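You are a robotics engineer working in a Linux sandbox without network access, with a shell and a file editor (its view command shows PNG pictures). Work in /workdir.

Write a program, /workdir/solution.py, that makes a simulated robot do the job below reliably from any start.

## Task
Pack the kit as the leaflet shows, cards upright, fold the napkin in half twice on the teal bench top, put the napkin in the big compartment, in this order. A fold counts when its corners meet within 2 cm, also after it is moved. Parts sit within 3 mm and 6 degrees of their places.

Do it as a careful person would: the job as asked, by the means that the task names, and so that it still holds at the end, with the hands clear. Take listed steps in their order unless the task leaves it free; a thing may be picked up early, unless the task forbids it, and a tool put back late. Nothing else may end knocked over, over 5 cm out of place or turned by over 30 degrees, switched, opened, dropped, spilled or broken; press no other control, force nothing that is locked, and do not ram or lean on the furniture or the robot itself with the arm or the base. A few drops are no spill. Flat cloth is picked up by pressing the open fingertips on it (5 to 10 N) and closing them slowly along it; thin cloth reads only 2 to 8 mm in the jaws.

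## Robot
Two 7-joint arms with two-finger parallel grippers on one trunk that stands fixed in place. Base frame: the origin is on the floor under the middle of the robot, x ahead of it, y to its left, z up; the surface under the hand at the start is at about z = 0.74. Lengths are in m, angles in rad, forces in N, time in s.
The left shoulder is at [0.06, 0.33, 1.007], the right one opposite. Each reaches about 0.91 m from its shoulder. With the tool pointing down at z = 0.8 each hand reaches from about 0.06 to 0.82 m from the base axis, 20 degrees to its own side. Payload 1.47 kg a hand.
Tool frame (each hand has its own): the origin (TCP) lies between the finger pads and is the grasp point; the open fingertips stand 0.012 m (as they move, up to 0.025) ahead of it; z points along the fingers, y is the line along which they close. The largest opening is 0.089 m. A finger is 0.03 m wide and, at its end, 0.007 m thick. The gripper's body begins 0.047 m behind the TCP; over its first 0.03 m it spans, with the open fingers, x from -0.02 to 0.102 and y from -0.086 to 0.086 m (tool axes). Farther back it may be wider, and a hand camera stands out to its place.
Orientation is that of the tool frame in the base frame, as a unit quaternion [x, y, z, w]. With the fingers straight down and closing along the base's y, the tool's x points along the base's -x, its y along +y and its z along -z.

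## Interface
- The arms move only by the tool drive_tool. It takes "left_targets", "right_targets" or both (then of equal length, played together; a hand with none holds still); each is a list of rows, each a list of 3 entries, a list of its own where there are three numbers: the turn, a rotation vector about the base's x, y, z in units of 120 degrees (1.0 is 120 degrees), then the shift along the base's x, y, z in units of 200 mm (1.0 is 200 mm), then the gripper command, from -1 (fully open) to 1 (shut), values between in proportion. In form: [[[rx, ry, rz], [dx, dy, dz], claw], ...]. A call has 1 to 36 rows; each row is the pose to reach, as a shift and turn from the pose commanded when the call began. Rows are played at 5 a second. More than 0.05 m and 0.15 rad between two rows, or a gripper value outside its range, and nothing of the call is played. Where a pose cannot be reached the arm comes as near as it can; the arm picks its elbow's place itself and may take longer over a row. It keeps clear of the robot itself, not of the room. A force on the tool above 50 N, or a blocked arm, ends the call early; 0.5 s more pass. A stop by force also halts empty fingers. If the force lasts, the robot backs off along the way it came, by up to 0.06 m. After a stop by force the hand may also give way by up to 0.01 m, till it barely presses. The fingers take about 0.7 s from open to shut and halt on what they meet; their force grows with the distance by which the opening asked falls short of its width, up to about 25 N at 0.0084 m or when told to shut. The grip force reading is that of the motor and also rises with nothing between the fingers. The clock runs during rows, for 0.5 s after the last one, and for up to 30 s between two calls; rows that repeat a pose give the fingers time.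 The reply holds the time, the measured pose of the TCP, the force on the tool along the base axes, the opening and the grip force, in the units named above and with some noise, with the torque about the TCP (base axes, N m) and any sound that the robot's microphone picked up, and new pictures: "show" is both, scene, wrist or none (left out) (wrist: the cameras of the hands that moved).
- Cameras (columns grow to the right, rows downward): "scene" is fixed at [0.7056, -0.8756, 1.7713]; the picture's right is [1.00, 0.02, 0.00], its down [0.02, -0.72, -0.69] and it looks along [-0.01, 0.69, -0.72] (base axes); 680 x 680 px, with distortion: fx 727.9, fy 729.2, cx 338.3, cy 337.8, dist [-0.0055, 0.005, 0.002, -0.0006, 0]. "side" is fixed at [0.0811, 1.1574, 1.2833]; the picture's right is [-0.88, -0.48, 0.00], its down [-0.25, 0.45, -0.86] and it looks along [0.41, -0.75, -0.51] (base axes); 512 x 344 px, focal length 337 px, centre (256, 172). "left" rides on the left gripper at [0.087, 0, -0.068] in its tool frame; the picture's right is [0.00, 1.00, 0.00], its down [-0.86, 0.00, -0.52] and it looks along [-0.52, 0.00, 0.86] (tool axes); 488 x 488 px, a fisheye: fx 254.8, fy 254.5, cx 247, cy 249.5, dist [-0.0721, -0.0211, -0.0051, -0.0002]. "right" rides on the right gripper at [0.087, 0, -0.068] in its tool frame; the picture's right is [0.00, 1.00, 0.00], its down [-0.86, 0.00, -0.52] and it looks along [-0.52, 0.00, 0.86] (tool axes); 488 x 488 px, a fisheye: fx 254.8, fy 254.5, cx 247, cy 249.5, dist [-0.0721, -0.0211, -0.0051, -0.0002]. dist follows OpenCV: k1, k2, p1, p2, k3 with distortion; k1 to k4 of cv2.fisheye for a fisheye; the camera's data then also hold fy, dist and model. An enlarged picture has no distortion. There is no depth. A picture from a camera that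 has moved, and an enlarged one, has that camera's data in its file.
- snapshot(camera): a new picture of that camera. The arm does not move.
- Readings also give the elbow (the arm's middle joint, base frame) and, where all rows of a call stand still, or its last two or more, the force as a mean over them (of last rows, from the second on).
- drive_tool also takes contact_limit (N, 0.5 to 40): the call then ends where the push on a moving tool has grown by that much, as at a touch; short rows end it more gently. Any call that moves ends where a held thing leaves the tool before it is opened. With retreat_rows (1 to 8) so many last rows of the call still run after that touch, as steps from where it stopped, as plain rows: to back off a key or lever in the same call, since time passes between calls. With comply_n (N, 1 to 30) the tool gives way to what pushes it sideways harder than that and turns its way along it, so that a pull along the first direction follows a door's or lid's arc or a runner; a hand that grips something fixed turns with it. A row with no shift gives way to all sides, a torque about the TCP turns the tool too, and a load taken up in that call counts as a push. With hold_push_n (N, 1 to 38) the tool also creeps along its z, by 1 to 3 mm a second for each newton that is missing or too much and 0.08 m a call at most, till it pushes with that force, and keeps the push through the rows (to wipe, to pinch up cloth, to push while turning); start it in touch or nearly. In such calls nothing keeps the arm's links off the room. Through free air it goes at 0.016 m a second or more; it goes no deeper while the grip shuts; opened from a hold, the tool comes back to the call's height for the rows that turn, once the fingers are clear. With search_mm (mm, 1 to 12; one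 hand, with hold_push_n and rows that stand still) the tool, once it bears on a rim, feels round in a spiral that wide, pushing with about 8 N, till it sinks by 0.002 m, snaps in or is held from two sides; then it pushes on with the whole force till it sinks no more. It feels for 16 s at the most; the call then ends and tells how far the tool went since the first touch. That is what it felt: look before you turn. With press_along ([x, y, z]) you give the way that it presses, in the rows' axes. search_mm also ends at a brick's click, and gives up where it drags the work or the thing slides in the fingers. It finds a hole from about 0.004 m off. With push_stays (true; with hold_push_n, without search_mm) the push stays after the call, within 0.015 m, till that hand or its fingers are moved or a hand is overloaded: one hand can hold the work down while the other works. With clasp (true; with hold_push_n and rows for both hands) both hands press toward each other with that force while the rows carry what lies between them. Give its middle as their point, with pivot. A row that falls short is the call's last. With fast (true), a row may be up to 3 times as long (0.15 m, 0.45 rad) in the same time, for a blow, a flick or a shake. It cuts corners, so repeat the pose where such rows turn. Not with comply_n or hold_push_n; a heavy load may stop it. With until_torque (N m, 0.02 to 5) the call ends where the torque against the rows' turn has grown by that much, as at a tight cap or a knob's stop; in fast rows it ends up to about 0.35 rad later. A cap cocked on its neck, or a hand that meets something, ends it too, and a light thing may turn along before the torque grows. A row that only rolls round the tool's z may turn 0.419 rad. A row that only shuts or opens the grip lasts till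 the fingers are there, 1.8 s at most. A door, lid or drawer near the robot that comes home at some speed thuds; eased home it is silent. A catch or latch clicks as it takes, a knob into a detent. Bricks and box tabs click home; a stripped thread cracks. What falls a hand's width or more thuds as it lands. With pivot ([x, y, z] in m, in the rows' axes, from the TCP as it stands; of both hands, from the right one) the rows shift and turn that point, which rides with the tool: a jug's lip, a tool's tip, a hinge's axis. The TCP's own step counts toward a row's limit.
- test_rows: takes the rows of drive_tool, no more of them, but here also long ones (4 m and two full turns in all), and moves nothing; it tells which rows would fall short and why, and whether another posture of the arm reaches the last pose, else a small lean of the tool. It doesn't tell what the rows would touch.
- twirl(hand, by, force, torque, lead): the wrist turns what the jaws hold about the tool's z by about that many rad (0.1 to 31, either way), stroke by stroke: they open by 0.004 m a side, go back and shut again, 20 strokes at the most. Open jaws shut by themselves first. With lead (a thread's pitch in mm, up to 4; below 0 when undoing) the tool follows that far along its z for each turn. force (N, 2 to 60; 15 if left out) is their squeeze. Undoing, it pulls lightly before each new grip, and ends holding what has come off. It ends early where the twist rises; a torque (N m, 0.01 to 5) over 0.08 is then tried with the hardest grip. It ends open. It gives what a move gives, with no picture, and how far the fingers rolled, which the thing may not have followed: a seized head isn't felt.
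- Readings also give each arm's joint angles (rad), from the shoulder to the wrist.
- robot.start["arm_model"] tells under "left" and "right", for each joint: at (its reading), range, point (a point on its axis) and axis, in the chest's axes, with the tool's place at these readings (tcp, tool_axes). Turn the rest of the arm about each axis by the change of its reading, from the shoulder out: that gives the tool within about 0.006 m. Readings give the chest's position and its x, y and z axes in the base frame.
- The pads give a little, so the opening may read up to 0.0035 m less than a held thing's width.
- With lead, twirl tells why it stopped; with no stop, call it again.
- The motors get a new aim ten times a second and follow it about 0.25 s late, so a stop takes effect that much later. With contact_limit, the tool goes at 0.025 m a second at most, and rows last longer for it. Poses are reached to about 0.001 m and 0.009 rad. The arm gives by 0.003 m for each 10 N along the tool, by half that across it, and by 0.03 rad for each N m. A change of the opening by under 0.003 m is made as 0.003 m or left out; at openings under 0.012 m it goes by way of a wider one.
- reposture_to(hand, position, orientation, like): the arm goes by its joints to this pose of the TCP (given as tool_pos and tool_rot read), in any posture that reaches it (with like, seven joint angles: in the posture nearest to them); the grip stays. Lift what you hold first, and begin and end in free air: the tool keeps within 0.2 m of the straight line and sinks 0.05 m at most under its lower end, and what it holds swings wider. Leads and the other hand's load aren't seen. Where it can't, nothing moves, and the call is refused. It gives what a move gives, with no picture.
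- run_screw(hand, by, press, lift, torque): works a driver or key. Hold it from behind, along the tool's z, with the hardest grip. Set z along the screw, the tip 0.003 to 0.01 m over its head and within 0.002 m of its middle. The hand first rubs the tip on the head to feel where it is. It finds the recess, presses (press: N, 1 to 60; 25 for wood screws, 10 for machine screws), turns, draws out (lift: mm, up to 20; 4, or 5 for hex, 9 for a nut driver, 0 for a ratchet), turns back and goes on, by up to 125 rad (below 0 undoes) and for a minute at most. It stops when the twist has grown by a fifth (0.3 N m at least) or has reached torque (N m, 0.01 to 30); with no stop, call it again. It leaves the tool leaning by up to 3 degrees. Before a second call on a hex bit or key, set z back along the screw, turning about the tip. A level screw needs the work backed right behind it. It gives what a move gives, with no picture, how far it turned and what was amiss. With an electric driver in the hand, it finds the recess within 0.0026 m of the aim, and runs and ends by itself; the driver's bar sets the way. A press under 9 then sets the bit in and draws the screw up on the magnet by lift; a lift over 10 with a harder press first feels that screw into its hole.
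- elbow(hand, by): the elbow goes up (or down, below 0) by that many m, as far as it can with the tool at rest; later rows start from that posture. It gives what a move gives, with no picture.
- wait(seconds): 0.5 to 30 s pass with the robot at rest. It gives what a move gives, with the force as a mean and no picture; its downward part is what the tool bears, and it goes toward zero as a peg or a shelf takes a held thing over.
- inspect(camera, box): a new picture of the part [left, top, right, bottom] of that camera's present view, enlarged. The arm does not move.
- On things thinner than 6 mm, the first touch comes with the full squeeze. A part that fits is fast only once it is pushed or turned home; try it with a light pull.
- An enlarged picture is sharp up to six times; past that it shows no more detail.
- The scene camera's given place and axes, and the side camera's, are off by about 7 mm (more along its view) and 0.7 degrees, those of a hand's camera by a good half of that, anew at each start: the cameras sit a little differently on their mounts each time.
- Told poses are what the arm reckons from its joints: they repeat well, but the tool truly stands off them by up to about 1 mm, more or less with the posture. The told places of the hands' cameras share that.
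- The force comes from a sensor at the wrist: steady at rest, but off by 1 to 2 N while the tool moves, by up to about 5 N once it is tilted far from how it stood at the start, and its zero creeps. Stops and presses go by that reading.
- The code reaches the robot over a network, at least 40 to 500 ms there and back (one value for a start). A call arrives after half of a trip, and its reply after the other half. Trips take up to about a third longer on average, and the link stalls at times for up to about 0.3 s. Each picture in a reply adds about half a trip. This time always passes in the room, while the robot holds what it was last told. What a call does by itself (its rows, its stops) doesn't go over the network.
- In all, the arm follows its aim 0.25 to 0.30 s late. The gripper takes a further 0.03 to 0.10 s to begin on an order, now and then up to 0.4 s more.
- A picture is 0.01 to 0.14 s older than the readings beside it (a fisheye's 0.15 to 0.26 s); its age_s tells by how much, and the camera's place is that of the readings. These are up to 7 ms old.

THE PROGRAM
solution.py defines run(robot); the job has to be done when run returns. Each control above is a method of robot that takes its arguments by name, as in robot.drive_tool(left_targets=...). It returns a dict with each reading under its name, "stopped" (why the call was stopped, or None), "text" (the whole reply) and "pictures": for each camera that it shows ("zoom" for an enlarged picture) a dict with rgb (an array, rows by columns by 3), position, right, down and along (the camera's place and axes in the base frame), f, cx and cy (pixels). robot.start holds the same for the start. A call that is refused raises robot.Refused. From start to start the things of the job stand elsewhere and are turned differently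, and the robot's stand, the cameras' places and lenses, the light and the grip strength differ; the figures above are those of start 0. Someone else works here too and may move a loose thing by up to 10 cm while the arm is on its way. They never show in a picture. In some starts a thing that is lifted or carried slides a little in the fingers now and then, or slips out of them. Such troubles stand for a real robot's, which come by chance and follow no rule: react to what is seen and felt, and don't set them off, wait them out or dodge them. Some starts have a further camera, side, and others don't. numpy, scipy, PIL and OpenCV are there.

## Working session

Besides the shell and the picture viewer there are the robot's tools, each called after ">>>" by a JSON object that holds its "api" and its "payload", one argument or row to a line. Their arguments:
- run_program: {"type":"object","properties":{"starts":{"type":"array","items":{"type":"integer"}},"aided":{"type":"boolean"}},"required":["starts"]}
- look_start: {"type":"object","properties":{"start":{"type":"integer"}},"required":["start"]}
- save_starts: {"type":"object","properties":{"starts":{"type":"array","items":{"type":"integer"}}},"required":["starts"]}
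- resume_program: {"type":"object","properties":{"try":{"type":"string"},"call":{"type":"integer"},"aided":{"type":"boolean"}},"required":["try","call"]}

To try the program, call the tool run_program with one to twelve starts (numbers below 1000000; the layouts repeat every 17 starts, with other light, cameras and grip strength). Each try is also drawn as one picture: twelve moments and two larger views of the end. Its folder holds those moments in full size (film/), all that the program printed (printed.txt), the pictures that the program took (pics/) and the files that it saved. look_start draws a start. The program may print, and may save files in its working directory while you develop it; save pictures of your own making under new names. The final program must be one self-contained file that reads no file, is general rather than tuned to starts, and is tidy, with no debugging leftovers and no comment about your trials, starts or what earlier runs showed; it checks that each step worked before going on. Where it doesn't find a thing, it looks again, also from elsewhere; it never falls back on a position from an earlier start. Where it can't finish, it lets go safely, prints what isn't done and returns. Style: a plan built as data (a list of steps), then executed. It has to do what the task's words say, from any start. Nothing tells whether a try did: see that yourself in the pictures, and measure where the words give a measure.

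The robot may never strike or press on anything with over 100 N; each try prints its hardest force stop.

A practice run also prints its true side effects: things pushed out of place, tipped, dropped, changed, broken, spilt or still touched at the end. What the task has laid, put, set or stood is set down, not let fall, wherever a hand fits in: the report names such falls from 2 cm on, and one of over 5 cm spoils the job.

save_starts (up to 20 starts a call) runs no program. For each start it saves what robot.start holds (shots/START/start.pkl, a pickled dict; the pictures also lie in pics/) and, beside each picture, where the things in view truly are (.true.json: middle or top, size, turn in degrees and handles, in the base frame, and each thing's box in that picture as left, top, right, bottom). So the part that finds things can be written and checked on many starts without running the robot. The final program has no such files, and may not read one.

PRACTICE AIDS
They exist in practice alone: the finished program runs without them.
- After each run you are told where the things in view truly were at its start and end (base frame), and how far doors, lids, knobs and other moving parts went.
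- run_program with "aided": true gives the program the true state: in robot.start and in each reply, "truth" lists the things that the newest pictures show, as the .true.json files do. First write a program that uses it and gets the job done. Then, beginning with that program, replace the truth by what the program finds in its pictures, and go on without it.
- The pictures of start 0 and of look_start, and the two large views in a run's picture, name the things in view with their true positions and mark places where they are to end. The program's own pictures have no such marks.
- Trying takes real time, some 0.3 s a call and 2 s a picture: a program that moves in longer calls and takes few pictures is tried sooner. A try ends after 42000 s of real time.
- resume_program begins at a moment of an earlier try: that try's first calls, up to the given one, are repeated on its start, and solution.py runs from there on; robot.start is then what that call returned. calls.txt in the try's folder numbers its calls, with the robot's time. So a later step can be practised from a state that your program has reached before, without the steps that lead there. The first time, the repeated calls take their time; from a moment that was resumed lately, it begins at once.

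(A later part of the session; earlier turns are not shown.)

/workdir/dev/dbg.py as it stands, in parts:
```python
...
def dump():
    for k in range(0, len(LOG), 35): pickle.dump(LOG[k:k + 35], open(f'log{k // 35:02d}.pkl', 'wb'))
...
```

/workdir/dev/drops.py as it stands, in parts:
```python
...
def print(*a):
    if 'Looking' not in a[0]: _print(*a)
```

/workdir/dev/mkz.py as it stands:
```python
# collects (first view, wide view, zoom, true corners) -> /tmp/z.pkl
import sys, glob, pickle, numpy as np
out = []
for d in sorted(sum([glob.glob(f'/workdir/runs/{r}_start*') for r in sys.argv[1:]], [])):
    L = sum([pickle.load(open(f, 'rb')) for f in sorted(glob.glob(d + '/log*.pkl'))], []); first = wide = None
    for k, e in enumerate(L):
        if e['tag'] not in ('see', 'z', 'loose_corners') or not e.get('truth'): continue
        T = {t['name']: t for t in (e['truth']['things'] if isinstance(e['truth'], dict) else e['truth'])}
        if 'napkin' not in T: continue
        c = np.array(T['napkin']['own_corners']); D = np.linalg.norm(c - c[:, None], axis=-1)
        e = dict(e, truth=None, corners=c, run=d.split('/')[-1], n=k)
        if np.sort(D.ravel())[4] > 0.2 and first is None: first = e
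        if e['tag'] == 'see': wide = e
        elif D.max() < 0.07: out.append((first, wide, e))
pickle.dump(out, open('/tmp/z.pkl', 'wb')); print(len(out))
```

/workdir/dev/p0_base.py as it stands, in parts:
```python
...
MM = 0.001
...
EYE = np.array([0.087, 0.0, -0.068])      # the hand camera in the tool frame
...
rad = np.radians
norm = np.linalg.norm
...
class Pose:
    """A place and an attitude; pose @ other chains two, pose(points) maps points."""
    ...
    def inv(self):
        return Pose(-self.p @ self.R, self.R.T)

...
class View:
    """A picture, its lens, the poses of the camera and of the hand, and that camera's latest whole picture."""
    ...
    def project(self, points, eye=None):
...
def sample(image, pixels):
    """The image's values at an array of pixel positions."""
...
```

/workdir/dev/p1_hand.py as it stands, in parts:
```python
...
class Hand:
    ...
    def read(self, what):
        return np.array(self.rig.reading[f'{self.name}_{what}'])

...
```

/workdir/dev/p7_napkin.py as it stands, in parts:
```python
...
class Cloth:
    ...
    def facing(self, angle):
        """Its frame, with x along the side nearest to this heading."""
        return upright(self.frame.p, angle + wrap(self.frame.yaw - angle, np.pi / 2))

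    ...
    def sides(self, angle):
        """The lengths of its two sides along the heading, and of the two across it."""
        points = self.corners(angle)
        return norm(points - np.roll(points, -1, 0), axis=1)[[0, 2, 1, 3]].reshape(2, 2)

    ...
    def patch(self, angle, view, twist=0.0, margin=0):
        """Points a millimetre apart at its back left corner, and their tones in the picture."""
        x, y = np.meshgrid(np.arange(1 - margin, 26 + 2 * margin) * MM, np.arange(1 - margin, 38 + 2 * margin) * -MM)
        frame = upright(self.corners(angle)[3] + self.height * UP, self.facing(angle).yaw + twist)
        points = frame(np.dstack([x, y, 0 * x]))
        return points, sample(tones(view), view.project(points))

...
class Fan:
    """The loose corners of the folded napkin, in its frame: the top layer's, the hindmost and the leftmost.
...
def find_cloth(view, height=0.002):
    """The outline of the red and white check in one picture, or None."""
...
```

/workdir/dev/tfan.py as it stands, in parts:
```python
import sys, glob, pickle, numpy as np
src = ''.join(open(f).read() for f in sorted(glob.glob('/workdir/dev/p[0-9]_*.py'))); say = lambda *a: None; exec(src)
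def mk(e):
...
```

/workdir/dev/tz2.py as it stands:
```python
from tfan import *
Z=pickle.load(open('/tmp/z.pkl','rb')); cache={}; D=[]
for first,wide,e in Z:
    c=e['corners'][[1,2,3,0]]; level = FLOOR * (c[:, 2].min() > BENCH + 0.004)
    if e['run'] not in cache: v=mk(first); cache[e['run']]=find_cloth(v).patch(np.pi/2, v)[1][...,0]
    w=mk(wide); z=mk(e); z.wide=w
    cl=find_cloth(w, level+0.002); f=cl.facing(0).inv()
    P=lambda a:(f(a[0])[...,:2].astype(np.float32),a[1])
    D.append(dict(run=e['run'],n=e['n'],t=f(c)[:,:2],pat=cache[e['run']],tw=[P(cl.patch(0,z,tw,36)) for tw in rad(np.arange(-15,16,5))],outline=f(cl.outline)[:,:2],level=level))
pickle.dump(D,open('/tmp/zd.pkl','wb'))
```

>>> {"api": "run_program", "payload": {
  "starts": [153,154,155,156,157,158,159,160]
}}

```text
start 153: the program ran to its end; ended at 1098 s after 737 calls; force stops 0; side effects: none; picture: runs/119_start153/film.png
truly, at the start (base frame, m): gift box middle [0.646, 0.064, 0.758], turned -89.0 degrees; dill seed jar middle [0.852, -0.324, 0.773], turned 113.0 degrees; mustard seed jar middle [0.646, -0.213, 0.773], turned -30.0 degrees; chilli flake jar middle [0.744, -0.319, 0.773], turned -59.0 degrees; peppercorn jar middle [0.513, -0.295, 0.773], turned 111.0 degrees; garlic bulb middle [0.748, -0.182, 0.766], turned 120.0 degrees; salt pot middle [0.579, -0.267, 0.769], turned -10.0 degrees; vinegar bottle middle [0.74, -0.253, 0.793], turned 151.0 degrees; wooden tamper middle [0.379, -0.115, 0.785], turned -33.0 degrees; box divider middle [0.63, -0.123, 0.767], turned 0.0 degrees; gift card middle [0.8, -0.122, 0.773], turned 0.0 degrees; kit price ticket middle [0.899, -0.119, 0.769], turned -76.0 degrees; napkin middle [0.617, 0.405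, 0.742], its own corners [[0.417, 0.49, 0.741], [0.532, 0.207, 0.741], [0.819, 0.317, 0.741], [0.699, 0.609, 0.741]], 93% lying open; teal bench top top [0.663, 0.19, 0.74], turned -90.0 degrees; big compartment top [0.59, 0.063, 0.746], turned -89.0 degrees; cup tread middle [0.538, -0.71, 0.746], turned -90.0 degrees
truly, at the end (base frame, m): gift box middle [0.646, 0.064, 0.758], turned -89.0 degrees; dill seed jar middle [0.734, 0.146, 0.779], turned 125.0 degrees; mustard seed jar middle [0.734, 0.092, 0.779], turned -49.0 degrees; chilli flake jar middle [0.735, 0.039, 0.779], turned -32.0 degrees; peppercorn jar middle [0.736, -0.014, 0.779], turned 105.0 degrees; garlic bulb middle [0.79, 0.146, 0.772], turned 147.0 degrees; salt pot middle [0.791, 0.093, 0.775], turned -9.0 degrees; vinegar bottle middle [0.791, 0.04, 0.799], turned 142.0 degrees; wooden tamper middle [0.792, -0.013, 0.791], turned -72.0 degrees; box divider middle [0.701, 0.065, 0.769], turned 91.0 degrees; gift card middle [0.474, 0.097, 0.773], turned 91.0 degrees; kit price ticket middle [0.474, 0.003, 0.769], turned -89.0 degrees; napkin middle [0.573, 0.063, 0.75], its own corners [[0.498, 0.136, 0.747], [0.507, 0.14, 0.749], [0.496, 0.133, 0.749], [0.498, 0.135, 0.748]], 25% lying open; teal bench top top [0.663, 0.19, 0.74], turned -90.0 degrees; big compartment top [0.59, 0.063, 0.746], turned -89.0 degrees; cup tread middle [0.538, -0.71, 0.746], turned -90.0 degrees
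The kit is packed, and the napkin lies folded in the big compartment.

start 154: the program ran to its end; ended at 979 s after 600 calls; force stops 0; side effects: none; picture: runs/119_start154/film.png
truly, at the start (base frame, m): gift box middle [0.61, -0.001, 0.758], turned -91.0 degrees; dill seed jar middle [0.83, -0.345, 0.773], turned 126.0 degrees; mustard seed jar middle [0.333, -0.166, 0.773], turned 85.0 degrees; chilli flake jar middle [0.607, -0.228, 0.773], turned -103.0 degrees; peppercorn jar middle [0.505, -0.236, 0.773], turned 97.0 degrees; garlic bulb middle [0.425, -0.362, 0.766], turned -34.0 degrees; salt pot middle [0.545, -0.326, 0.769], turned -143.0 degrees; vinegar bottle middle [0.655, -0.311, 0.793], turned 87.0 degrees; wooden tamper middle [0.759, -0.345, 0.785], turned -44.0 degrees; box divider middle [0.639, -0.154, 0.767], turned 0.0 degrees; gift card middle [0.809, -0.154, 0.773], turned 0.0 degrees; kit price ticket middle [0.71, -0.23, 0.769], turned -117.0 degrees; napkin middle [0.607, 0.375, 0.742], its own corners [[0.41, 0.469, 0.741], [0.513, 0.181, 0.741], [0.805, 0.278, 0.741], [0.699, 0.575, 0.741]], 92% lying open; teal bench top top [0.613, 0.14, 0.74], turned -90.0 degrees; big compartment top [0.554, -0.001, 0.746], turned -91.0 degrees; short ticket block middle [0.71, -0.23, 0.748], turned -117.0 degrees
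truly, at the end (base frame, m): gift box middle [0.612, -0.001, 0.758], turned -91.0 degrees; dill seed jar middle [0.702, 0.078, 0.779], turned 156.0 degrees; mustard seed jar middle [0.702, 0.024, 0.779], turned 145.0 degrees; chilli flake jar middle [0.7, -0.028, 0.779], turned -84.0 degrees; peppercorn jar middle [0.699, -0.081, 0.779], turned 97.0 degrees; garlic bulb middle [0.757, 0.077, 0.772], turned 28.0 degrees; salt pot middle [0.756, 0.024, 0.775], turned -114.0 degrees; vinegar bottle middle [0.757, -0.03, 0.799], turned 106.0 degrees; wooden tamper middle [0.754, -0.083, 0.791], turned -15.0 degrees; box divider middle [0.667, -0.002, 0.769], turned 89.0 degrees; gift card middle [0.441, 0.037, 0.773], turned 89.0 degrees; kit price ticket middle [0.437, -0.057, 0.769], turned -91.0 degrees; napkin middle [0.542, 0.007, 0.751], its own corners [[0.474, 0.08, 0.747], [0.482, 0.092, 0.748], [0.474, 0.092, 0.747], [0.472, 0.078, 0.747]], 24% lying open; teal bench top top [0.613, 0.14, 0.74], turned -90.0 degrees; big compartment top [0.556, 0.0, 0.746], turned -91.0 degrees; cup tread middle [0.488, -0.76, 0.746], turned -90.0 degrees
The kit is packed, and the napkin lies folded in the big compartment.

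start 155: the program ran to its end; ended at 1096 s after 717 calls; force stops 0; side effects: none; picture: runs/119_start155/film.png
truly, at the start (base frame, m): gift box middle [0.568, 0.052, 0.758], turned -92.0 degrees; dill seed jar middle [0.302, -0.126, 0.773], turned 165.0 degrees; mustard seed jar middle [0.623, -0.242, 0.773], turned 55.0 degrees; chilli flake jar middle [0.612, -0.331, 0.773], turned 174.0 degrees; peppercorn jar middle [0.555, -0.254, 0.773], turned 91.0 degrees; garlic bulb middle [0.38, -0.127, 0.766], turned 72.0 degrees; salt pot middle [0.54, -0.164, 0.769], turned -179.0 degrees; vinegar bottle middle [0.884, -0.172, 0.793], turned -49.0 degrees; wooden tamper middle [0.701, -0.195, 0.785], turned 160.0 degrees; box divider middle [0.595, -0.109, 0.767], turned -1.0 degrees; gift card middle [0.765, -0.112, 0.773], turned -1.0 degrees; kit price ticket middle [0.794, -0.246, 0.769], turned -89.0 degrees; napkin middle [0.586, 0.447, 0.742], its own corners [[0.391, 0.543, 0.741], [0.49, 0.254, 0.741], [0.783, 0.348, 0.741], [0.68, 0.645, 0.741]], 93% lying open; teal bench top top [0.613, 0.19, 0.74], turned -90.0 degrees; big compartment top [0.512, 0.054, 0.746], turned -92.0 degrees; cup tread middle [0.488, -0.71, 0.746], turned -90.0 degrees
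truly, at the end (base frame, m): gift box middle [0.569, 0.052, 0.758], turned -92.0 degrees; dill seed jar middle [0.66, 0.127, 0.779], turned -139.0 degrees; mustard seed jar middle [0.657, 0.075, 0.779], turned 83.0 degrees; chilli flake jar middle [0.655, 0.021, 0.779], turned -159.0 degrees; peppercorn jar middle [0.652, -0.031, 0.779], turned 108.0 degrees; garlic bulb middle [0.715, 0.125, 0.772], turned 107.0 degrees; salt pot middle [0.713, 0.072, 0.775], turned -152.0 degrees; vinegar bottle middle [0.712, 0.019, 0.799], turned -62.0 degrees; wooden tamper middle [0.709, -0.034, 0.791], turned 177.0 degrees; box divider middle [0.624, 0.049, 0.769], turned 88.0 degrees; gift card middle [0.398, 0.094, 0.773], turned 88.0 degrees; kit price ticket middle [0.395, 0.001, 0.769], turned -92.0 degrees; napkin middle [0.518, 0.067, 0.752], its own corners [[0.472, 0.158, 0.747], [0.502, 0.164, 0.747], [0.48, 0.163, 0.753], [0.477, 0.156, 0.748]], 24% lying open; teal bench top top [0.613, 0.19, 0.74], turned -90.0 degrees; big compartment top [0.513, 0.054, 0.746], turned -92.0 degrees; cup tread middle [0.488, -0.71, 0.746], turned -90.0 degrees
Stopped: the corners of the napkin do not meet. Not done: see that it lies folded in the compartment.

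start 156: the program ran to its end; ended at 1009 s after 631 calls; force stops 0; side effects: none; picture: runs/119_start156/film.png
truly, at the start (base frame, m): gift box middle [0.51, -0.079, 0.758], turned -89.0 degrees; dill seed jar middle [0.599, -0.325, 0.773], turned 15.0 degrees; mustard seed jar middle [0.759, -0.476, 0.773], turned -62.0 degrees; chilli flake jar middle [0.596, -0.38, 0.773], turned 160.0 degrees; peppercorn jar middle [0.459, -0.283, 0.773], turned -54.0 degrees; garlic bulb middle [0.688, -0.356, 0.766], turned -167.0 degrees; salt pot middle [0.444, -0.487, 0.769], turned 60.0 degrees; vinegar bottle middle [0.577, -0.496, 0.793], turned 111.0 degrees; wooden tamper middle [0.905, -0.324, 0.785], turned 159.0 degrees; box divider middle [0.629, -0.26, 0.767], turned 1.0 degrees; gift card middle [0.799, -0.258, 0.773], turned 1.0 degrees; kit price ticket middle [0.759, -0.338, 0.769], turned -105.0 degrees; napkin middle [0.637, 0.262, 0.742], its own corners [[0.471, 0.403, 0.741], [0.497, 0.098, 0.741], [0.803, 0.117, 0.741], [0.777, 0.431, 0.741]], 93% lying open; teal bench top top [0.613, 0.04, 0.74], turned -90.0 degrees; big compartment top [0.454, -0.081, 0.746], turned -89.0 degrees; divider rack middle [0.684, -0.26, 0.748], turned 1.0 degrees
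truly, at the end (base frame, m): gift box middle [0.51, -0.079, 0.758], turned -89.0 degrees; dill seed jar middle [0.596, 0.003, 0.779], turned 86.0 degrees; mustard seed jar middle [0.598, -0.051, 0.779], turned -11.0 degrees; chilli flake jar middle [0.599, -0.104, 0.779], turned -169.0 degrees; peppercorn jar middle [0.601, -0.157, 0.779], turned -43.0 degrees; garlic bulb middle [0.652, 0.003, 0.772], turned -167.0 degrees; salt pot middle [0.653, -0.05, 0.775], turned 102.0 degrees; vinegar bottle middle [0.655, -0.104, 0.799], turned 152.0 degrees; wooden tamper middle [0.656, -0.157, 0.791], turned -140.0 degrees; box divider middle [0.565, -0.078, 0.769], turned 91.0 degrees; gift card middle [0.338, -0.047, 0.773], turned 91.0 degrees; kit price ticket middle [0.339, -0.141, 0.769], turned -89.0 degrees; napkin middle [0.442, -0.078, 0.751], its own corners [[0.364, -0.011, 0.747], [0.359, -0.012, 0.749], [0.364, -0.006, 0.748], [0.363, -0.014, 0.747]], 23% lying open; teal bench top top [0.613, 0.04, 0.74], turned -90.0 degrees; big compartment top [0.454, -0.081, 0.746], turned -89.0 degrees; cup tread middle [0.488, -0.86, 0.746], turned -90.0 degrees
The kit is packed, and the napkin lies folded in the big compartment.

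start 157: the program ran to its end; ended at 1175 s after 608 calls; force stops 0; side effects: none; picture: runs/119_start157/film.png
truly, at the start (base frame, m): gift box middle [0.631, -0.161, 0.758], turned -90.0 degrees; dill seed jar middle [0.597, -0.43, 0.773], turned 55.0 degrees; mustard seed jar middle [0.303, -0.295, 0.773], turned -2.0 degrees; chilli flake jar middle [0.916, -0.206, 0.773], turned -141.0 degrees; peppercorn jar middle [0.402, -0.322, 0.773], turned 72.0 degrees; garlic bulb middle [0.419, -0.427, 0.766], turned -168.0 degrees; salt pot middle [0.703, -0.442, 0.769], turned 52.0 degrees; vinegar bottle middle [0.656, -0.549, 0.793], turned -92.0 degrees; wooden tamper middle [0.495, -0.56, 0.785], turned 176.0 degrees; box divider middle [0.576, -0.321, 0.767], turned 1.0 degrees; gift card middle [0.746, -0.319, 0.773], turned 1.0 degrees; kit price ticket middle [0.822, -0.39, 0.769], turned -72.0 degrees; napkin middle [0.563, 0.199, 0.742], its own corners [[0.405, 0.349, 0.741], [0.414, 0.043, 0.741], [0.721, 0.045, 0.741], [0.712, 0.36, 0.741]], 92% lying open; teal bench top top [0.613, -0.01, 0.74], turned -90.0 degrees; big compartment top [0.575, -0.161, 0.746], turned -90.0 degrees; divider rack middle [0.631, -0.321, 0.748], turned 1.0 degrees
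truly, at the end (base frame, m): gift box middle [0.631, -0.161, 0.758], turned -90.0 degrees; dill seed jar middle [0.72, -0.081, 0.779], turned 84.0 degrees; mustard seed jar middle [0.719, -0.134, 0.779], turned 58.0 degrees; chilli flake jar middle [0.721, -0.187, 0.779], turned -101.0 degrees; peppercorn jar middle [0.721, -0.241, 0.779], turned 82.0 degrees; garlic bulb middle [0.775, -0.081, 0.772], turned -128.0 degrees; salt pot middle [0.776, -0.134, 0.775], turned 82.0 degrees; vinegar bottle middle [0.775, -0.188, 0.799], turned -62.0 degrees; wooden tamper middle [0.776, -0.239, 0.791], turned -114.0 degrees; box divider middle [0.687, -0.161, 0.769], turned 90.0 degrees; gift card middle [0.459, -0.127, 0.773], turned 90.0 degrees; kit price ticket middle [0.46, -0.22, 0.769], turned -90.0 degrees; napkin middle [0.562, -0.161, 0.751], its own corners [[0.491, -0.082, 0.747], [0.497, -0.089, 0.75], [0.488, -0.09, 0.749], [0.49, -0.084, 0.747]], 23% lying open; teal bench top top [0.613, -0.01, 0.74], turned -90.0 degrees; big compartment top [0.575, -0.161, 0.746], turned -90.0 degrees; cup tread middle [0.488, -0.91, 0.746], turned -90.0 degrees
The kit is packed, and the napkin lies folded in the big compartment.

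start 158: the program ran to its end; ended at 988 s after 636 calls; force stops 0; side effects: none; picture: runs/119_start158/film.png
truly, at the start (base frame, m): gift box middle [0.574, -0.039, 0.758], turned -84.0 degrees; dill seed jar middle [0.405, -0.261, 0.773], turned 38.0 degrees; mustard seed jar middle [0.468, -0.295, 0.773], turned 16.0 degrees; chilli flake jar middle [0.883, -0.318, 0.773], turned -31.0 degrees; peppercorn jar middle [0.678, -0.428, 0.773], turned 133.0 degrees; garlic bulb middle [0.609, -0.289, 0.766], turned -140.0 degrees; salt pot middle [0.714, -0.364, 0.769], turned -67.0 degrees; vinegar bottle middle [0.514, -0.371, 0.793], turned 132.0 degrees; wooden tamper middle [0.534, -0.297, 0.785], turned -97.0 degrees; box divider middle [0.569, -0.213, 0.767], turned 2.0 degrees; gift card middle [0.739, -0.208, 0.773], turned 2.0 degrees; kit price ticket middle [0.818, -0.291, 0.769], turned -69.0 degrees; napkin middle [0.607, 0.343, 0.742], its own corners [[0.428, 0.467, 0.741], [0.483, 0.167, 0.741], [0.787, 0.216, 0.741], [0.729, 0.525, 0.741]], 92% lying open; teal bench top top [0.613, 0.09, 0.74], turned -90.0 degrees; big compartment top [0.518, -0.044, 0.746], turned -84.0 degrees; cup tread middle [0.488, -0.81, 0.746], turned -90.0 degrees
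truly, at the end (base frame, m): gift box middle [0.574, -0.038, 0.758], turned -84.0 degrees; dill seed jar middle [0.655, 0.05, 0.779], turned 74.0 degrees; mustard seed jar middle [0.66, -0.003, 0.779], turned 32.0 degrees; chilli flake jar middle [0.666, -0.055, 0.779], turned 37.0 degrees; peppercorn jar middle [0.67, -0.108, 0.779], turned 160.0 degrees; garlic bulb middle [0.709, 0.056, 0.772], turned -153.0 degrees; salt pot middle [0.715, 0.003, 0.775], turned -51.0 degrees; vinegar bottle middle [0.721, -0.05, 0.799], turned 158.0 degrees; wooden tamper middle [0.726, -0.102, 0.791], turned -52.0 degrees; box divider middle [0.629, -0.033, 0.769], turned 96.0 degrees; gift card middle [0.398, -0.019, 0.773], turned 96.0 degrees; kit price ticket middle [0.408, -0.113, 0.769], turned -84.0 degrees; napkin middle [0.511, -0.045, 0.752], its own corners [[0.428, 0.018, 0.747], [0.423, 0.009, 0.749], [0.425, 0.011, 0.749], [0.427, 0.015, 0.747]], 22% lying open; teal bench top top [0.613, 0.09, 0.74], turned -90.0 degrees; big compartment top [0.518, -0.043, 0.746], turned -84.0 degrees; cup tread middle [0.488, -0.81, 0.746], turned -90.0 degrees
The kit is packed, and the napkin lies folded in the big compartment.

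start 159: the program ran to its end; ended at 949 s after 564 calls; force stops 0; side effects: none; picture: runs/119_start159/film.png
truly, at the start (base frame, m): gift box middle [0.583, -0.058, 0.758], turned -88.0 degrees; dill seed jar middle [0.415, -0.346, 0.773], turned 85.0 degrees; mustard seed jar middle [0.558, -0.281, 0.773], turned 135.0 degrees; chilli flake jar middle [0.852, -0.201, 0.773], turned -104.0 degrees; peppercorn jar middle [0.643, -0.349, 0.773], turned 100.0 degrees; garlic bulb middle [0.716, -0.377, 0.766], turned 59.0 degrees; salt pot middle [0.292, -0.299, 0.769], turned -120.0 degrees; vinegar bottle middle [0.54, -0.346, 0.793], turned -172.0 degrees; wooden tamper middle [0.341, -0.135, 0.785], turned 136.0 degrees; box divider middle [0.584, -0.217, 0.767], turned 0.0 degrees; gift card middle [0.754, -0.216, 0.773], turned 0.0 degrees; kit price ticket middle [0.841, -0.297, 0.769], turned -97.0 degrees; napkin middle [0.631, 0.345, 0.742], its own corners [[0.456, 0.475, 0.741], [0.501, 0.172, 0.741], [0.806, 0.211, 0.741], [0.759, 0.523, 0.741]], 92% lying open; teal bench top top [0.613, 0.09, 0.74], turned -90.0 degrees; big compartment top [0.527, -0.06, 0.746], turned -88.0 degrees; divider rack middle [0.639, -0.217, 0.748], turned 0.0 degrees
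truly, at the end (base frame, m): gift box middle [0.584, -0.057, 0.758], turned -88.0 degrees; dill seed jar middle [0.669, 0.026, 0.779], turned 117.0 degrees; mustard seed jar middle [0.672, -0.028, 0.779], turned 148.0 degrees; chilli flake jar middle [0.674, -0.081, 0.779], turned -72.0 degrees; peppercorn jar middle [0.675, -0.134, 0.779], turned 122.0 degrees; garlic bulb middle [0.724, 0.028, 0.772], turned 62.0 degrees; salt pot middle [0.727, -0.026, 0.775], turned -78.0 degrees; vinegar bottle middle [0.729, -0.079, 0.799], turned -150.0 degrees; wooden tamper middle [0.731, -0.132, 0.791], turned 98.0 degrees; box divider middle [0.639, -0.055, 0.769], turned 92.0 degrees; gift card middle [0.41, -0.027, 0.773], turned 92.0 degrees; kit price ticket middle [0.413, -0.121, 0.769], turned -88.0 degrees; napkin middle [0.531, -0.052, 0.752], its own corners [[0.454, 0.02, 0.747], [0.448, 0.013, 0.749], [0.453, 0.016, 0.749], [0.453, 0.017, 0.747]], 23% lying open; teal bench top top [0.613, 0.09, 0.74], turned -90.0 degrees; big compartment top [0.528, -0.059, 0.746], turned -88.0 degrees; cup tread middle [0.488, -0.81, 0.746], turned -90.0 degrees
The kit is packed, and the napkin lies folded in the big compartment.

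start 160: the program ran to its end; ended at 1111 s after 617 calls; force stops 0; side effects: none; picture: runs/119_start160/film.png
truly, at the start (base frame, m): gift box middle [0.615, -0.036, 0.758], turned -93.0 degrees; dill seed jar middle [0.425, -0.27, 0.773], turned 75.0 degrees; mustard seed jar middle [0.622, -0.28, 0.773], turned -47.0 degrees; chilli flake jar middle [0.569, -0.386, 0.773], turned -154.0 degrees; peppercorn jar middle [0.343, -0.272, 0.773], turned -38.0 degrees; garlic bulb middle [0.344, -0.366, 0.766], turned 99.0 degrees; salt pot middle [0.73, -0.449, 0.769], turned -83.0 degrees; vinegar bottle middle [0.682, -0.278, 0.793], turned -2.0 degrees; wooden tamper middle [0.843, -0.338, 0.785], turned 63.0 degrees; box divider middle [0.632, -0.208, 0.767], turned -4.0 degrees; gift card middle [0.802, -0.219, 0.773], turned -4.0 degrees; kit price ticket middle [0.739, -0.362, 0.769], turned -92.0 degrees; napkin middle [0.626, 0.312, 0.742], its own corners [[0.454, 0.445, 0.741], [0.493, 0.142, 0.741], [0.799, 0.175, 0.741], [0.758, 0.488, 0.741]], 93% lying open; teal bench top top [0.613, 0.09, 0.74], turned -90.0 degrees; big compartment top [0.559, -0.033, 0.746], turned -93.0 degrees
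truly, at the end (base frame, m): gift box middle [0.616, -0.036, 0.758], turned -93.0 degrees; dill seed jar middle [0.709, 0.038, 0.779], turned 112.0 degrees; mustard seed jar middle [0.705, -0.013, 0.779], turned -30.0 degrees; chilli flake jar middle [0.703, -0.066, 0.779], turned -96.0 degrees; peppercorn jar middle [0.7, -0.12, 0.779], turned -52.0 degrees; garlic bulb middle [0.764, 0.035, 0.772], turned 168.0 degrees; salt pot middle [0.761, -0.016, 0.775], turned -47.0 degrees; vinegar bottle middle [0.758, -0.071, 0.799], turned 15.0 degrees; wooden tamper middle [0.755, -0.124, 0.791], turned 89.0 degrees; box divider middle [0.671, -0.039, 0.769], turned 87.0 degrees; gift card middle [0.446, 0.011, 0.773], turned 87.0 degrees; kit price ticket middle [0.44, -0.084, 0.769], turned -93.0 degrees; napkin middle [0.553, -0.038, 0.75], its own corners [[0.48, 0.04, 0.747], [0.487, 0.039, 0.749], [0.478, 0.032, 0.749], [0.48, 0.038, 0.747]], 23% lying open; teal bench top top [0.613, 0.09, 0.74], turned -90.0 degrees; big compartment top [0.56, -0.033, 0.746], turned -93.0 degrees; cup tread middle [0.488, -0.81, 0.746], turned -90.0 degrees
The kit is packed, and the napkin lies folded in the big compartment.
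```

```bash
cd /workdir; ls runs/119_start153 | head; cat dev/judge.py | head -30
```

```text
calls.txt
film
film.png
pics
printed.txt
solution.py
```

```bash
cd /workdir && cat dev/nv.py; ls runs/119_start155/pics | grep png | tail -62 | tr '\n' ' '
```

```text
# montage of rectified napkin views from the pics of an unaided run: nv.py size runs..
import sys, glob, json, importlib.util, numpy as np, cv2
from PIL import Image
spec = importlib.util.spec_from_file_location('S', '/workdir/bak/final_106.py'); S = importlib.util.module_from_spec(spec); spec.loader.exec_module(S)
size = int(sys.argv[1]); rows = []
for run in sys.argv[2:]:
    row = []
    for f in sorted(glob.glob(f'/workdir/runs/{run}/pics/*_left.png'))[2:]:
        d = json.load(open(f[:-3] + 'json')); d['rgb'] = np.array(Image.open(f).convert('RGB'))
        if not 1.0 < d['position'][2] < 1.06: continue
        v = S.View(d); R = v.eye.R @ np.array([[0, 1, 0], [-0.857, 0, -0.516], [-0.516, 0, 0.857]]); v.tcp = S.Pose(v.eye.p - R @ S.EYE, R)
        c = S.find_cloth(v)
        if not c or c.sides(0).max() > 0.2: continue
        fr = c.facing(0); xs = np.arange(-0.09, 0.09, 0.18 / size)
        im = S.sample(v.rgb, v.project(fr(np.stack([*np.meshgrid(xs, -xs), np.full((len(xs), len(xs)), 0.004)], -1))))[:size, :size].copy()
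        cv2.putText(im, run[-3:] + ':' + f.split('/')[-1][:3], (2, 12), 0, 0.45, (0, 0, 0), 1); row.append(im)
    rows.append(row)
n = max(map(len, rows))
Image.fromarray(np.vstack([np.hstack(r + [np.zeros_like(r[0])] * (n - len(r))) for r in rows])).save('/tmp/m1.png')
318_zoom.png 322_zoom.png 328_zoom.png 329_zoom.png 338_zoom.png 344_zoom.png 349_zoom.png 355_zoom.png 356_zoom.png 363_zoom.png 370_zoom.png 375_zoom.png 384_zoom.png 408_zoom.png 412_zoom.png 420_zoom.png 421_zoom.png 426_zoom.png 450_left.png 457_left.png 466_left.png 480_left.png 505_left.png 518_left.png 525_left.png 527_left.png 532_left.png 551_left.png 552_zoom.png 553_zoom.png 559_left.png 570_left.png 571_zoom.png 577_left.png 587_left.png 588_zoom.png 593_left.png 611_left.png 641_left.png 642_zoom.png 648_left.png 659_left.png 660_zoom.png 666_left.png 676_left.png 677_zoom.png 683_left.png 694_left.png 695_zoom.png 701_left.png 711_left.png 712_zoom.png 718_left.png 729_left.png 730_zoom.png 736_left.png 746_left.png 747_zoom.png 753_left.png 766_left.png 767_zoom.png 768_zoom.png 
```

```bash
cd /workdir && cat > dev/nz.py <<'E'
# montage of the zoomed napkin views of unaided runs
import sys, glob, numpy as np, cv2
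from PIL import Image
size = int(sys.argv[1]); ims = []
for run in sys.argv[2:]:
    F = sorted(glob.glob(f'/workdir/runs/{run}/pics/*.png'), key=lambda f: int(f.split('/')[-1].split('_')[0])); kinds = ''.join(f.split('_')[-1][0] for f in F)
    for f in F[kinds.rindex('l' * 7):]:
        if 'zoom' in f: im = cv2.resize(np.rot90(np.array(Image.open(f).convert('RGB')), -1), (size, size), interpolation=cv2.INTER_AREA); cv2.putText(im, run[-3:] + ':' + f.split('/')[-1].split('_')[0], (2, 12), 0, 0.45, (255, 255, 0), 1); ims.append(im)
n = 1400 // size; ims += [ims[0] * 0] * (-len(ims) % n)
Image.fromarray(np.vstack([np.hstack(ims[i:i + n]) for i in range(0, len(ims), n)])).save('/tmp/m1.png')
E
python3 dev/nz.py 280 119_start155
```

```text
(no output)
```

View /tmp/m1.png

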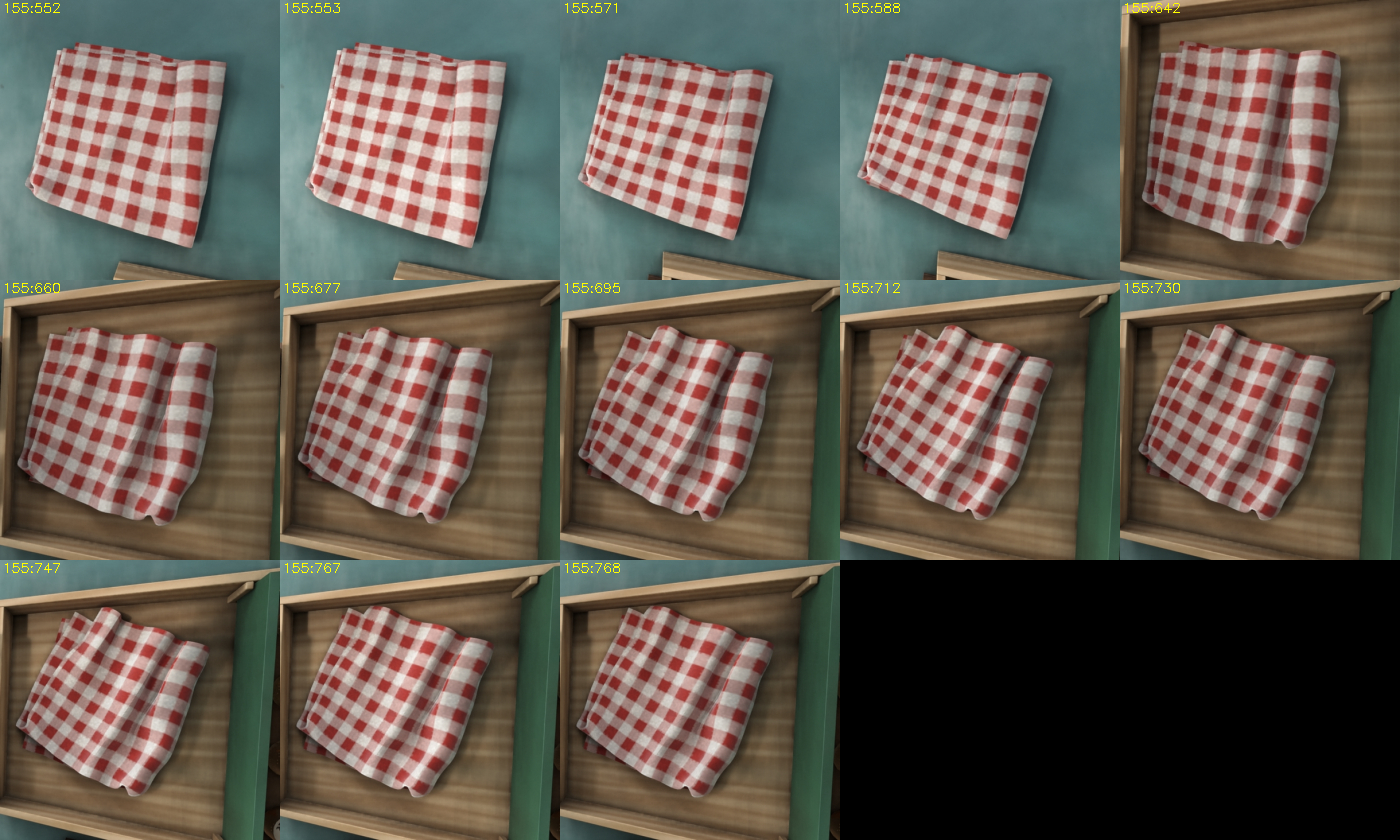

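```bash
cd /workdir && cat > dev/nf.py <<'E'
# replays Fan on the pictures of unaided runs
import sys, glob, json, numpy as np, cv2
from PIL import Image
src = ''.join(open(f).read() for f in sorted(glob.glob('/workdir/dev/p[0-9]_*.py'))); say = lambda *a: None; exec(src)
I = lambda v: str((np.array(v) * 1000).round().astype(int).tolist()).replace(' ', '')
def load(f):
    d = json.load(open(f[:-3] + 'json')); d['rgb'] = np.array(Image.open(f).convert('RGB')); v = View(d)
    R = v.eye.R @ np.array([[0, 1, 0], [-0.857, 0, -0.516], [-0.516, 0, 0.857]]); v.tcp = Pose(v.eye.p - R @ EYE, R); v.wide = v; return v
ims = []
for run in sys.argv[1:]:
    F = sorted(glob.glob(f'/workdir/runs/{run}/pics/*.png'), key=lambda f: int(f.split('/')[-1].split('_')[0])); kinds = ''.join(f.split('_')[-1][0] for f in F); pat = None; level = 0
    k0 = len(kinds[:kinds.rindex('l' * 7)].rstrip('l'))
    for k in range(k0, len(F)):
        v = load(F[k])
        if pat is None:
            c = find_cloth(v)
            if c and c.sides(0).min() > 0.28: pat = c.patch(np.pi / 2, v)[1][..., 0]
        if kinds[k] == 'z' and kinds[k - 1] == 'l':
            v.wide = load(F[k - 1]); cl = find_cloth(v.wide, 0.004); fan = Fan(cl, v, pat); f = fan.frame; m = (fan.hind + fan.left) / 2
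            x, y = np.meshgrid(m[0] + np.arange(-25, 45, 1 / 4) * MM, m[1] - np.arange(-25, 45, 1 / 4) * MM)
            im = sample(v.rgb, v.project(f(np.dstack([x, y, 0 * x + cl.height])))).astype(np.uint8).copy(); P = lambda q: (int((q[0] - m[0] + .025) * 4000), int((m[1] - q[1] + .025) * 4000))
            for q in (fan.hind, fan.left): cv2.circle(im, P(q), 3, (0, 255, 0), 1)
            cv2.circle(im, P(fan.top), 5, (0, 0, 255), 1); cv2.putText(im, run[-3:] + ':' + F[k].split('/')[-1].split('_')[0] + ' ' + 'LU'[int(fan.upper_behind)] + I(fan.spread), (2, 12), 0, 0.45, (255, 255, 0), 1); ims.append(im)
ims += [ims[0] * 0] * (-len(ims) % 5)
Image.fromarray(np.vstack([np.hstack(ims[i:i + 5]) for i in range(0, len(ims), 5)])).save('/tmp/m1.png')
E
python3 dev/nf.py 119_start155
```

```text
(no output)
```

View /tmp/m1.png

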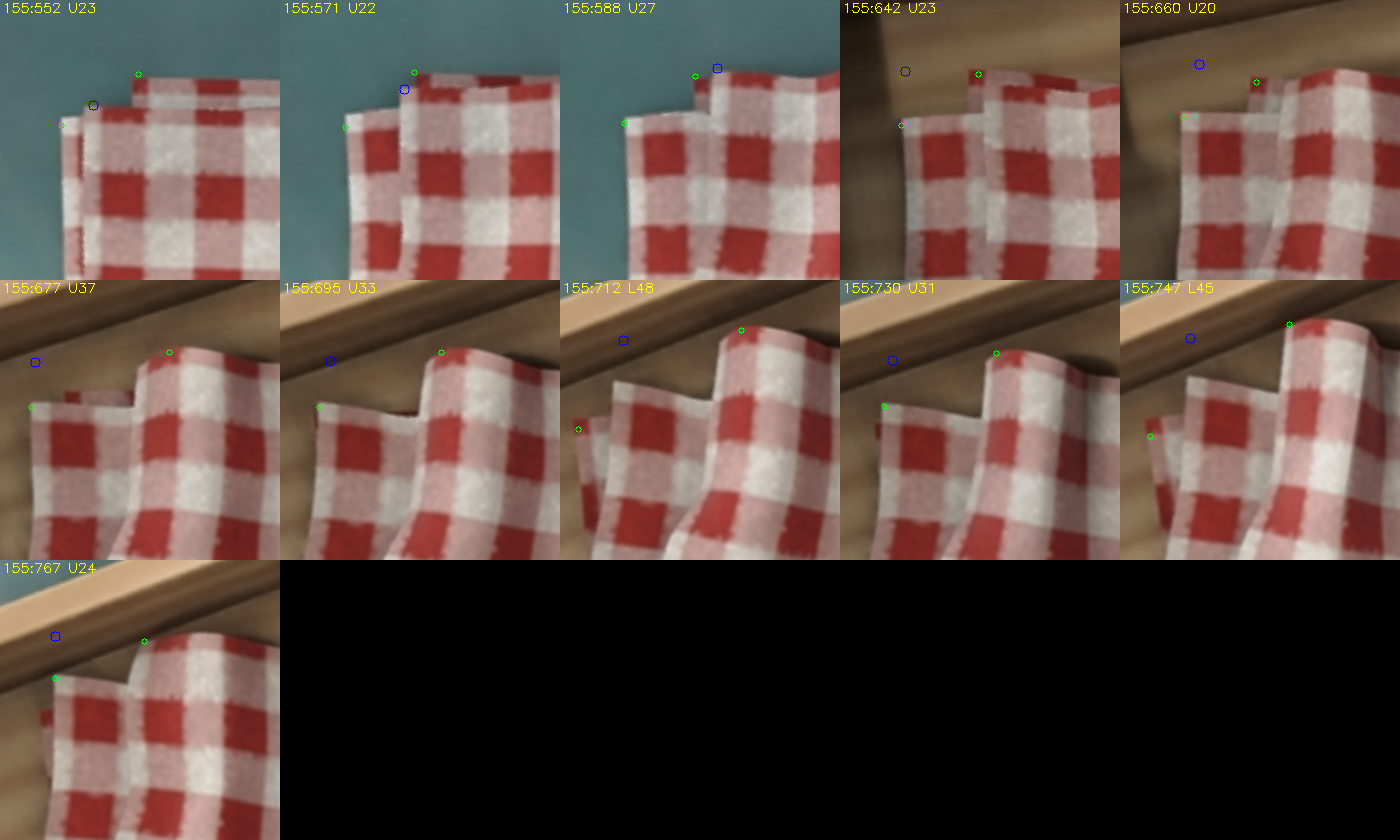

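```bash
cd /workdir && python3 - <<'E'
import glob,re
R=[]
for d in sorted(sum([glob.glob(f'runs/{r}_start*') for r in ('092','093','094','097','098','117','118')],[])):
    L=[l[4:].strip() for l in open(d+'/said.txt')]
    try: i=[k for k,l in enumerate(L) if l.startswith('== fold the napkin again')][0]
    except: continue
    strip=[l for l in L[:i] if l.startswith('seen STRIP')][-1][21:].replace(' ','')
    g=lambda p:[l for l in L[i:] if l.startswith(p)][0]
    seen=g('seen SQ').split(); a=eval(seen[3]); c=eval(seen[5]); p=g('pinched').split(); h=g('HANG').split()
    pa=p[3] if p[1]=='SQUARE' else ''.join(p[3:])
    if p[1]=='SQUARE': q=eval(p[3]); pa=f'{q[0]},{q[2]-q[1]}'
    ln=[int(x) for x in eval(h[4])]; w=[l for l in L[i:] if l.startswith('pinch ')][2]
    cen=[l[7:] for l in L[i:] if l.startswith('centre')]
    R.append((a[1]-a[0],f"{d[6:8]}/{d.split('start')[1]} {strip} in-out {pa} len {ln} H {a[1]-a[0]},{c[0]-c[1]} w {[round(float(x)*1000,1) for x in re.findall(r'0\.00\d+',w)]} c {' '.join(cen)}".replace(', ',',')))
R.sort()
for r in R[:9]+R[25:29]+R[-8:]: print(r[1])
E
```

```text
17/147 A[-5,-1]B[-7,-6] in-out 13,-2 len [90,115,98,97] H -18,-18 w [3.2] c [-3.1,-0.5] [-0.9,-0.1] [-1.4,-0.4] [-0.5,0.6]
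93/95 A[-5,-1]B[-4,0] in-out 4,0 len [89,106,93,90] H -14,-18 w [8.1,9.2] c [-0.2,-6.8] [-0.7,0.7] [-0.2,2.7] [-0.4,-0.8]
93/101 A[-6,0]B[-7,-6] in-out 6,-2 len [84,106,99,97] H -10,-10 w [3.7] c [0.1,0.9] [-0.7,0.9]
93/98 A[-5,-1]B[-6,1] in-out 6,-1 len [82,93,88,87] H -9,-7 w [3.8,2.9] c [-0.4,-2.5] [-0.9,0.4] [0.3,1.7] [0.6,-0.3]
93/96 A[-7,0]B[-7,-6] in-out 8,-3 len [79,90,89,85] H -6,4 w [5.5,8.6] c [-1.7,0.9] [0.3,-0.3] [1.8,-3.0] [0.8,1.7] [-0.7,-0.1]
18/142 A[-6,0]B[-6,-5] in-out 2,-2 len [80,87,85,87] H -5,-3 w [4.0,2.8] c [-0.5,-0.1] [1.2,-0.5] [-0.6,-0.2]
93/94 A[-7,0]B[-6,-5] in-out A[-3,-1]B[-6,-3] len [96,109,107,104] H -5,-4 w [6.0] c [-2.4,-4.8] [1.3,-0.6] [-1.4,-0.1] [-1.2,0.4]
18/152 A[-6,-1]B[-8,-7] in-out 7,-2 len [82,93,93,93] H -4,2 w [9.9] c [-2.9,-4.0] [0.2,-1.2] [-0.6,0.3] [1.2,0.0] [-0.3,0.4]
17/151 A[-6,-1]B[-8,-9] in-out 15,0 len [63,84,85,88] H -3,-3 w [4.5,2.7] c [-3.5,3.8] [-0.6,-0.6] [1.2,1.1] [-0.6,-0.2]
97/120 A[-7,0]B[-8,-7] in-out 10,1 len [77,97,97,99] H 0,-21 w [3.3,8.4] c [0.2,4.6] [-2.0,-1.1] [0.8,0.2] [3.0,-0.5] [0.3,1.5] [-1.1,-0.4]
98/38 A[-6,0]B[-6,-5] in-out 11,-2 len [68,87,88,87] H 0,4 w [4.8,3.2] c [-1.3,-1.0] [-0.7,-0.2] [0.1,0.9]
17/149 A[-4,-1]B[-4,0] in-out 10,-3 len [98,113,121,121] H 1,7 w [4.3,8.6] c [-0.5,3.2] [0.2,-1.2] [0.4,0.8] [0.0,-0.2]
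92/103 A[-4,-1]B[-4,-1] in-out 0,-2 len [80,86,89,88] H 1,-1 w [4.0,3.2] c [-0.8,-2.1] [-0.3,1.1] [-0.8,1.6] [-0.6,0.6]
94/112 A[-7,-2]B[-7,-5] in-out 11,-1 len [74,91,100,103] H 6,15 w [8.3] c [-0.5,1.6] [-0.5,-1.1] [-2.0,-2.3] [0.7,-0.6]
97/113 A[-5,-2]B[-6,-5] in-out 4,-1 len [76,86,97,94] H 7,2 w [8.0,2.7] c [-1.9,-1.0] [-0.5,0.8] [0.5,2.5] [0.7,-0.7]
98/36 A[-7,0]B[-6,-3] in-out 15,12 len [70,93,104,88] H 7,6 w [3.3,2.7] c [-3.1,-0.8] [-0.1,-0.6] [-1.8,-0.1] [1.3,-0.7] [-1.3,-0.1] [3.4,0.6] [-0.7,-0.2]
17/150 A[-7,0]B[-7,-3] in-out 13,-1 len [68,88,103,104] H 9,5 w [3.6,2.8] c [-4.2,-3.7] [-0.2,0.3] [2.4,1.6] [1.4,1.4] [-1.0,-0.5]
17/146 A[-4,1]B[-3,1] in-out 10,0 len [81,99,114,113] H 11,12 w [9.3,2.8] c [-2.0,0.9] [0.5,-0.8] [3.7,-1.3] [-0.8,1.0] [0.5,-0.3]
92/90 A[-4,0]B[-5,-1] in-out 12,-1 len [78,95,109,108] H 11,12 w [2.7] c [-2.1,-0.9] [0.9,0.8] [0.7,0.6]
97/90 A[-4,-1]B[-4,0] in-out 13,4 len [63,84,101,93] H 13,1 w [2.7,2.7] c [-3.4,1.4] [0.3,-1.8] [-0.1,1.6] [1.5,4.3] [-0.9,-1.6] [-0.0,1.1]
92/102 A[-4,0]B[-3,3] in-out 13,1 len [62,82,100,97] H 17,13 w [7.6] c [0.2,-0.9] [0.2,-2.1] [-1.3,-0.9] [0.7,-0.2] [0.4,2.1] [0.9,-0.9]
```

```bash
cd /workdir/dev && python3 mkz.py 115 116 117 118 && python3 tz2.py && cat > /tmp/add155.py <<'E'
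import sys,pickle; sys.argv=['x','119_start155']
s=open('/workdir/dev/nf.py').read().replace("            x, y = np.meshgrid(m[0]","            ADD(cl,v,pat,m)\n            x, y = np.meshgrid(m[0]")
D=pickle.load(open('/tmp/zd.pkl','rb'))
PX=iter([(84,107),(121,90),(151,72),(144,85),(168,80),(138,84),(146,80),(161,58),(145,80),(166,44),(133,90)])
def ADD(cl,z,pat,m):
    f=cl.facing(0).inv(); P=lambda a:(f(a[0])[...,:2].astype(np.float32),a[1]); px=next(PX); t=np.array([[px[0]/4000+m[0]-.025, m[1]+.025-px[1]/4000]]*4)
    D.append(dict(run='119_155',n=0,t=t,pat=pat,tw=[P(cl.patch(0,z,tw,36)) for tw in rad(np.arange(-15,16,5))],outline=f(cl.outline)[:,:2],level=0))
exec(s); pickle.dump(D,open('/tmp/zd.pkl','wb'))
E
python3 /tmp/add155.py; cat > tz4.py <<'E'
import pickle, numpy as np, cv2, itertools
from numpy.linalg import norm
cv2.setNumThreads(1)
D=pickle.load(open('/tmp/zd.pkl','rb')); G=np.array([d['run'][:3] for d in D])
for d in D:
    d['S']=[]
    for pts,tone in d['tw']:
        inner=tone[-40:,-40:,0]; q=np.percentile(inner,[10,50,90]); m=(tone[...,1]>-.13)&(tone[...,0]>.6*q[0])
        d['S'].append((pts,np.dstack([np.interp(tone[...,0],q,[-1,0,1])*m,m*1.0]).astype(np.float32)))
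def top(d,h,w,b,lam,cap,bonus):
    p=d['pat']; sx=-np.sign(p[:,7:14].mean()-p.mean()); sy=-np.sign(p[7:14].mean()-p.mean()); W=lambda n:np.clip(3*np.cos(2*np.pi*(np.arange(-b,n)+.5)/23.3),-1,1)
    T=(sx*W(w)[None]+sy*W(h)[:,None])/2; T=np.dstack([T,T*0+1]).astype(np.float32); best=[]
    for pts,S in d['S']:
        n0,n1=S.shape[0]-h-b+1,S.shape[1]-w-b+1
        def ssd(r0,r1,c0,c1): return cv2.matchTemplate(S,T[r0:r1,c0:c1],cv2.TM_SQDIFF)[r0:r0+n0,c0:c0+n1]/((r1-r0)*(c1-c0))
        s=-ssd(b,b+h,b,b+w)+lam*(np.minimum(ssd(0,b,b,b+w),cap)+np.minimum(ssd(b,b+h,0,b),cap))
        pl=pts[b:b+n0,b:b+n1].reshape(-1,2); s=s.ravel()+bonus*pl@[-1,1]/.023; best.append((s.max(),*pl[s.argmax()]))
    return np.array(max(best)[1:])
def ev(a):
    e=np.array([top(d,*a)-d['t'][0] for d in D]); bad=norm(e,axis=1)>.006
    return int(bad.sum()),a,[int(bad[G==g].sum()) for g in sorted(set(G))],(np.median(e,0)*1000).round(1).tolist(),(e[~bad].std(0)*1000).round(1).tolist()
if __name__=='__main__':
    from multiprocessing import Pool
    A=[(h,w,b,l,c,bo) for h,w in ((29,23),(23,17),(17,17),(29,12)) for b in (5,10) for l,c in ((0,1),(.15,.5),(.3,.3)) for bo in (.03,.08)]
    for r in sorted(Pool(8).map(ev,A))[:14]: print(*r)
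E
time python3 tz4.py
```

```text
267
45 (29, 23, 5, 0.15, 0.5, 0.08) [2, 36, 0, 0, 7] [-0.9, 0.9] [0.8, 0.8]
45 (29, 23, 10, 0.15, 0.5, 0.08) [2, 36, 0, 0, 7] [-0.9, 0.9] [0.8, 0.8]
55 (29, 23, 5, 0.3, 0.3, 0.08) [6, 37, 3, 2, 7] [-0.9, 0.8] [0.8, 0.8]
62 (23, 17, 5, 0.15, 0.5, 0.08) [7, 37, 4, 7, 7] [-0.8, 0.5] [0.8, 0.8]
62 (29, 12, 5, 0.15, 0.5, 0.08) [8, 37, 10, 0, 7] [-0.4, 0.9] [1.0, 0.7]
63 (29, 23, 10, 0.3, 0.3, 0.08) [8, 38, 5, 5, 7] [-1.0, 0.8] [0.8, 0.8]
72 (29, 12, 10, 0.15, 0.5, 0.08) [11, 39, 11, 4, 7] [-0.4, 0.9] [1.0, 0.7]
77 (23, 17, 10, 0.15, 0.5, 0.08) [11, 39, 11, 9, 7] [-0.9, 0.4] [0.8, 0.8]
82 (23, 17, 5, 0.3, 0.3, 0.08) [15, 40, 12, 8, 7] [-0.8, 0.4] [0.8, 0.8]
83 (29, 12, 5, 0.3, 0.3, 0.08) [14, 41, 13, 8, 7] [-0.4, 0.9] [1.0, 0.7]
88 (29, 12, 10, 0.3, 0.3, 0.08) [15, 45, 13, 8, 7] [-0.4, 0.8] [1.0, 0.7]
107 (29, 23, 5, 0.15, 0.5, 0.03) [27, 44, 16, 13, 7] [-0.9, 0.2] [0.8, 0.8]
116 (23, 17, 10, 0.3, 0.3, 0.08) [29, 44, 21, 15, 7] [-1.0, 0.1] [0.8, 0.8]
125 (29, 12, 5, 0.15, 0.5, 0.03) [40, 44, 20, 14, 7] [-0.1, 0.6] [1.0, 0.7]
real	6m27.622s
user	12m6.282s
sys	0m29.395s
```

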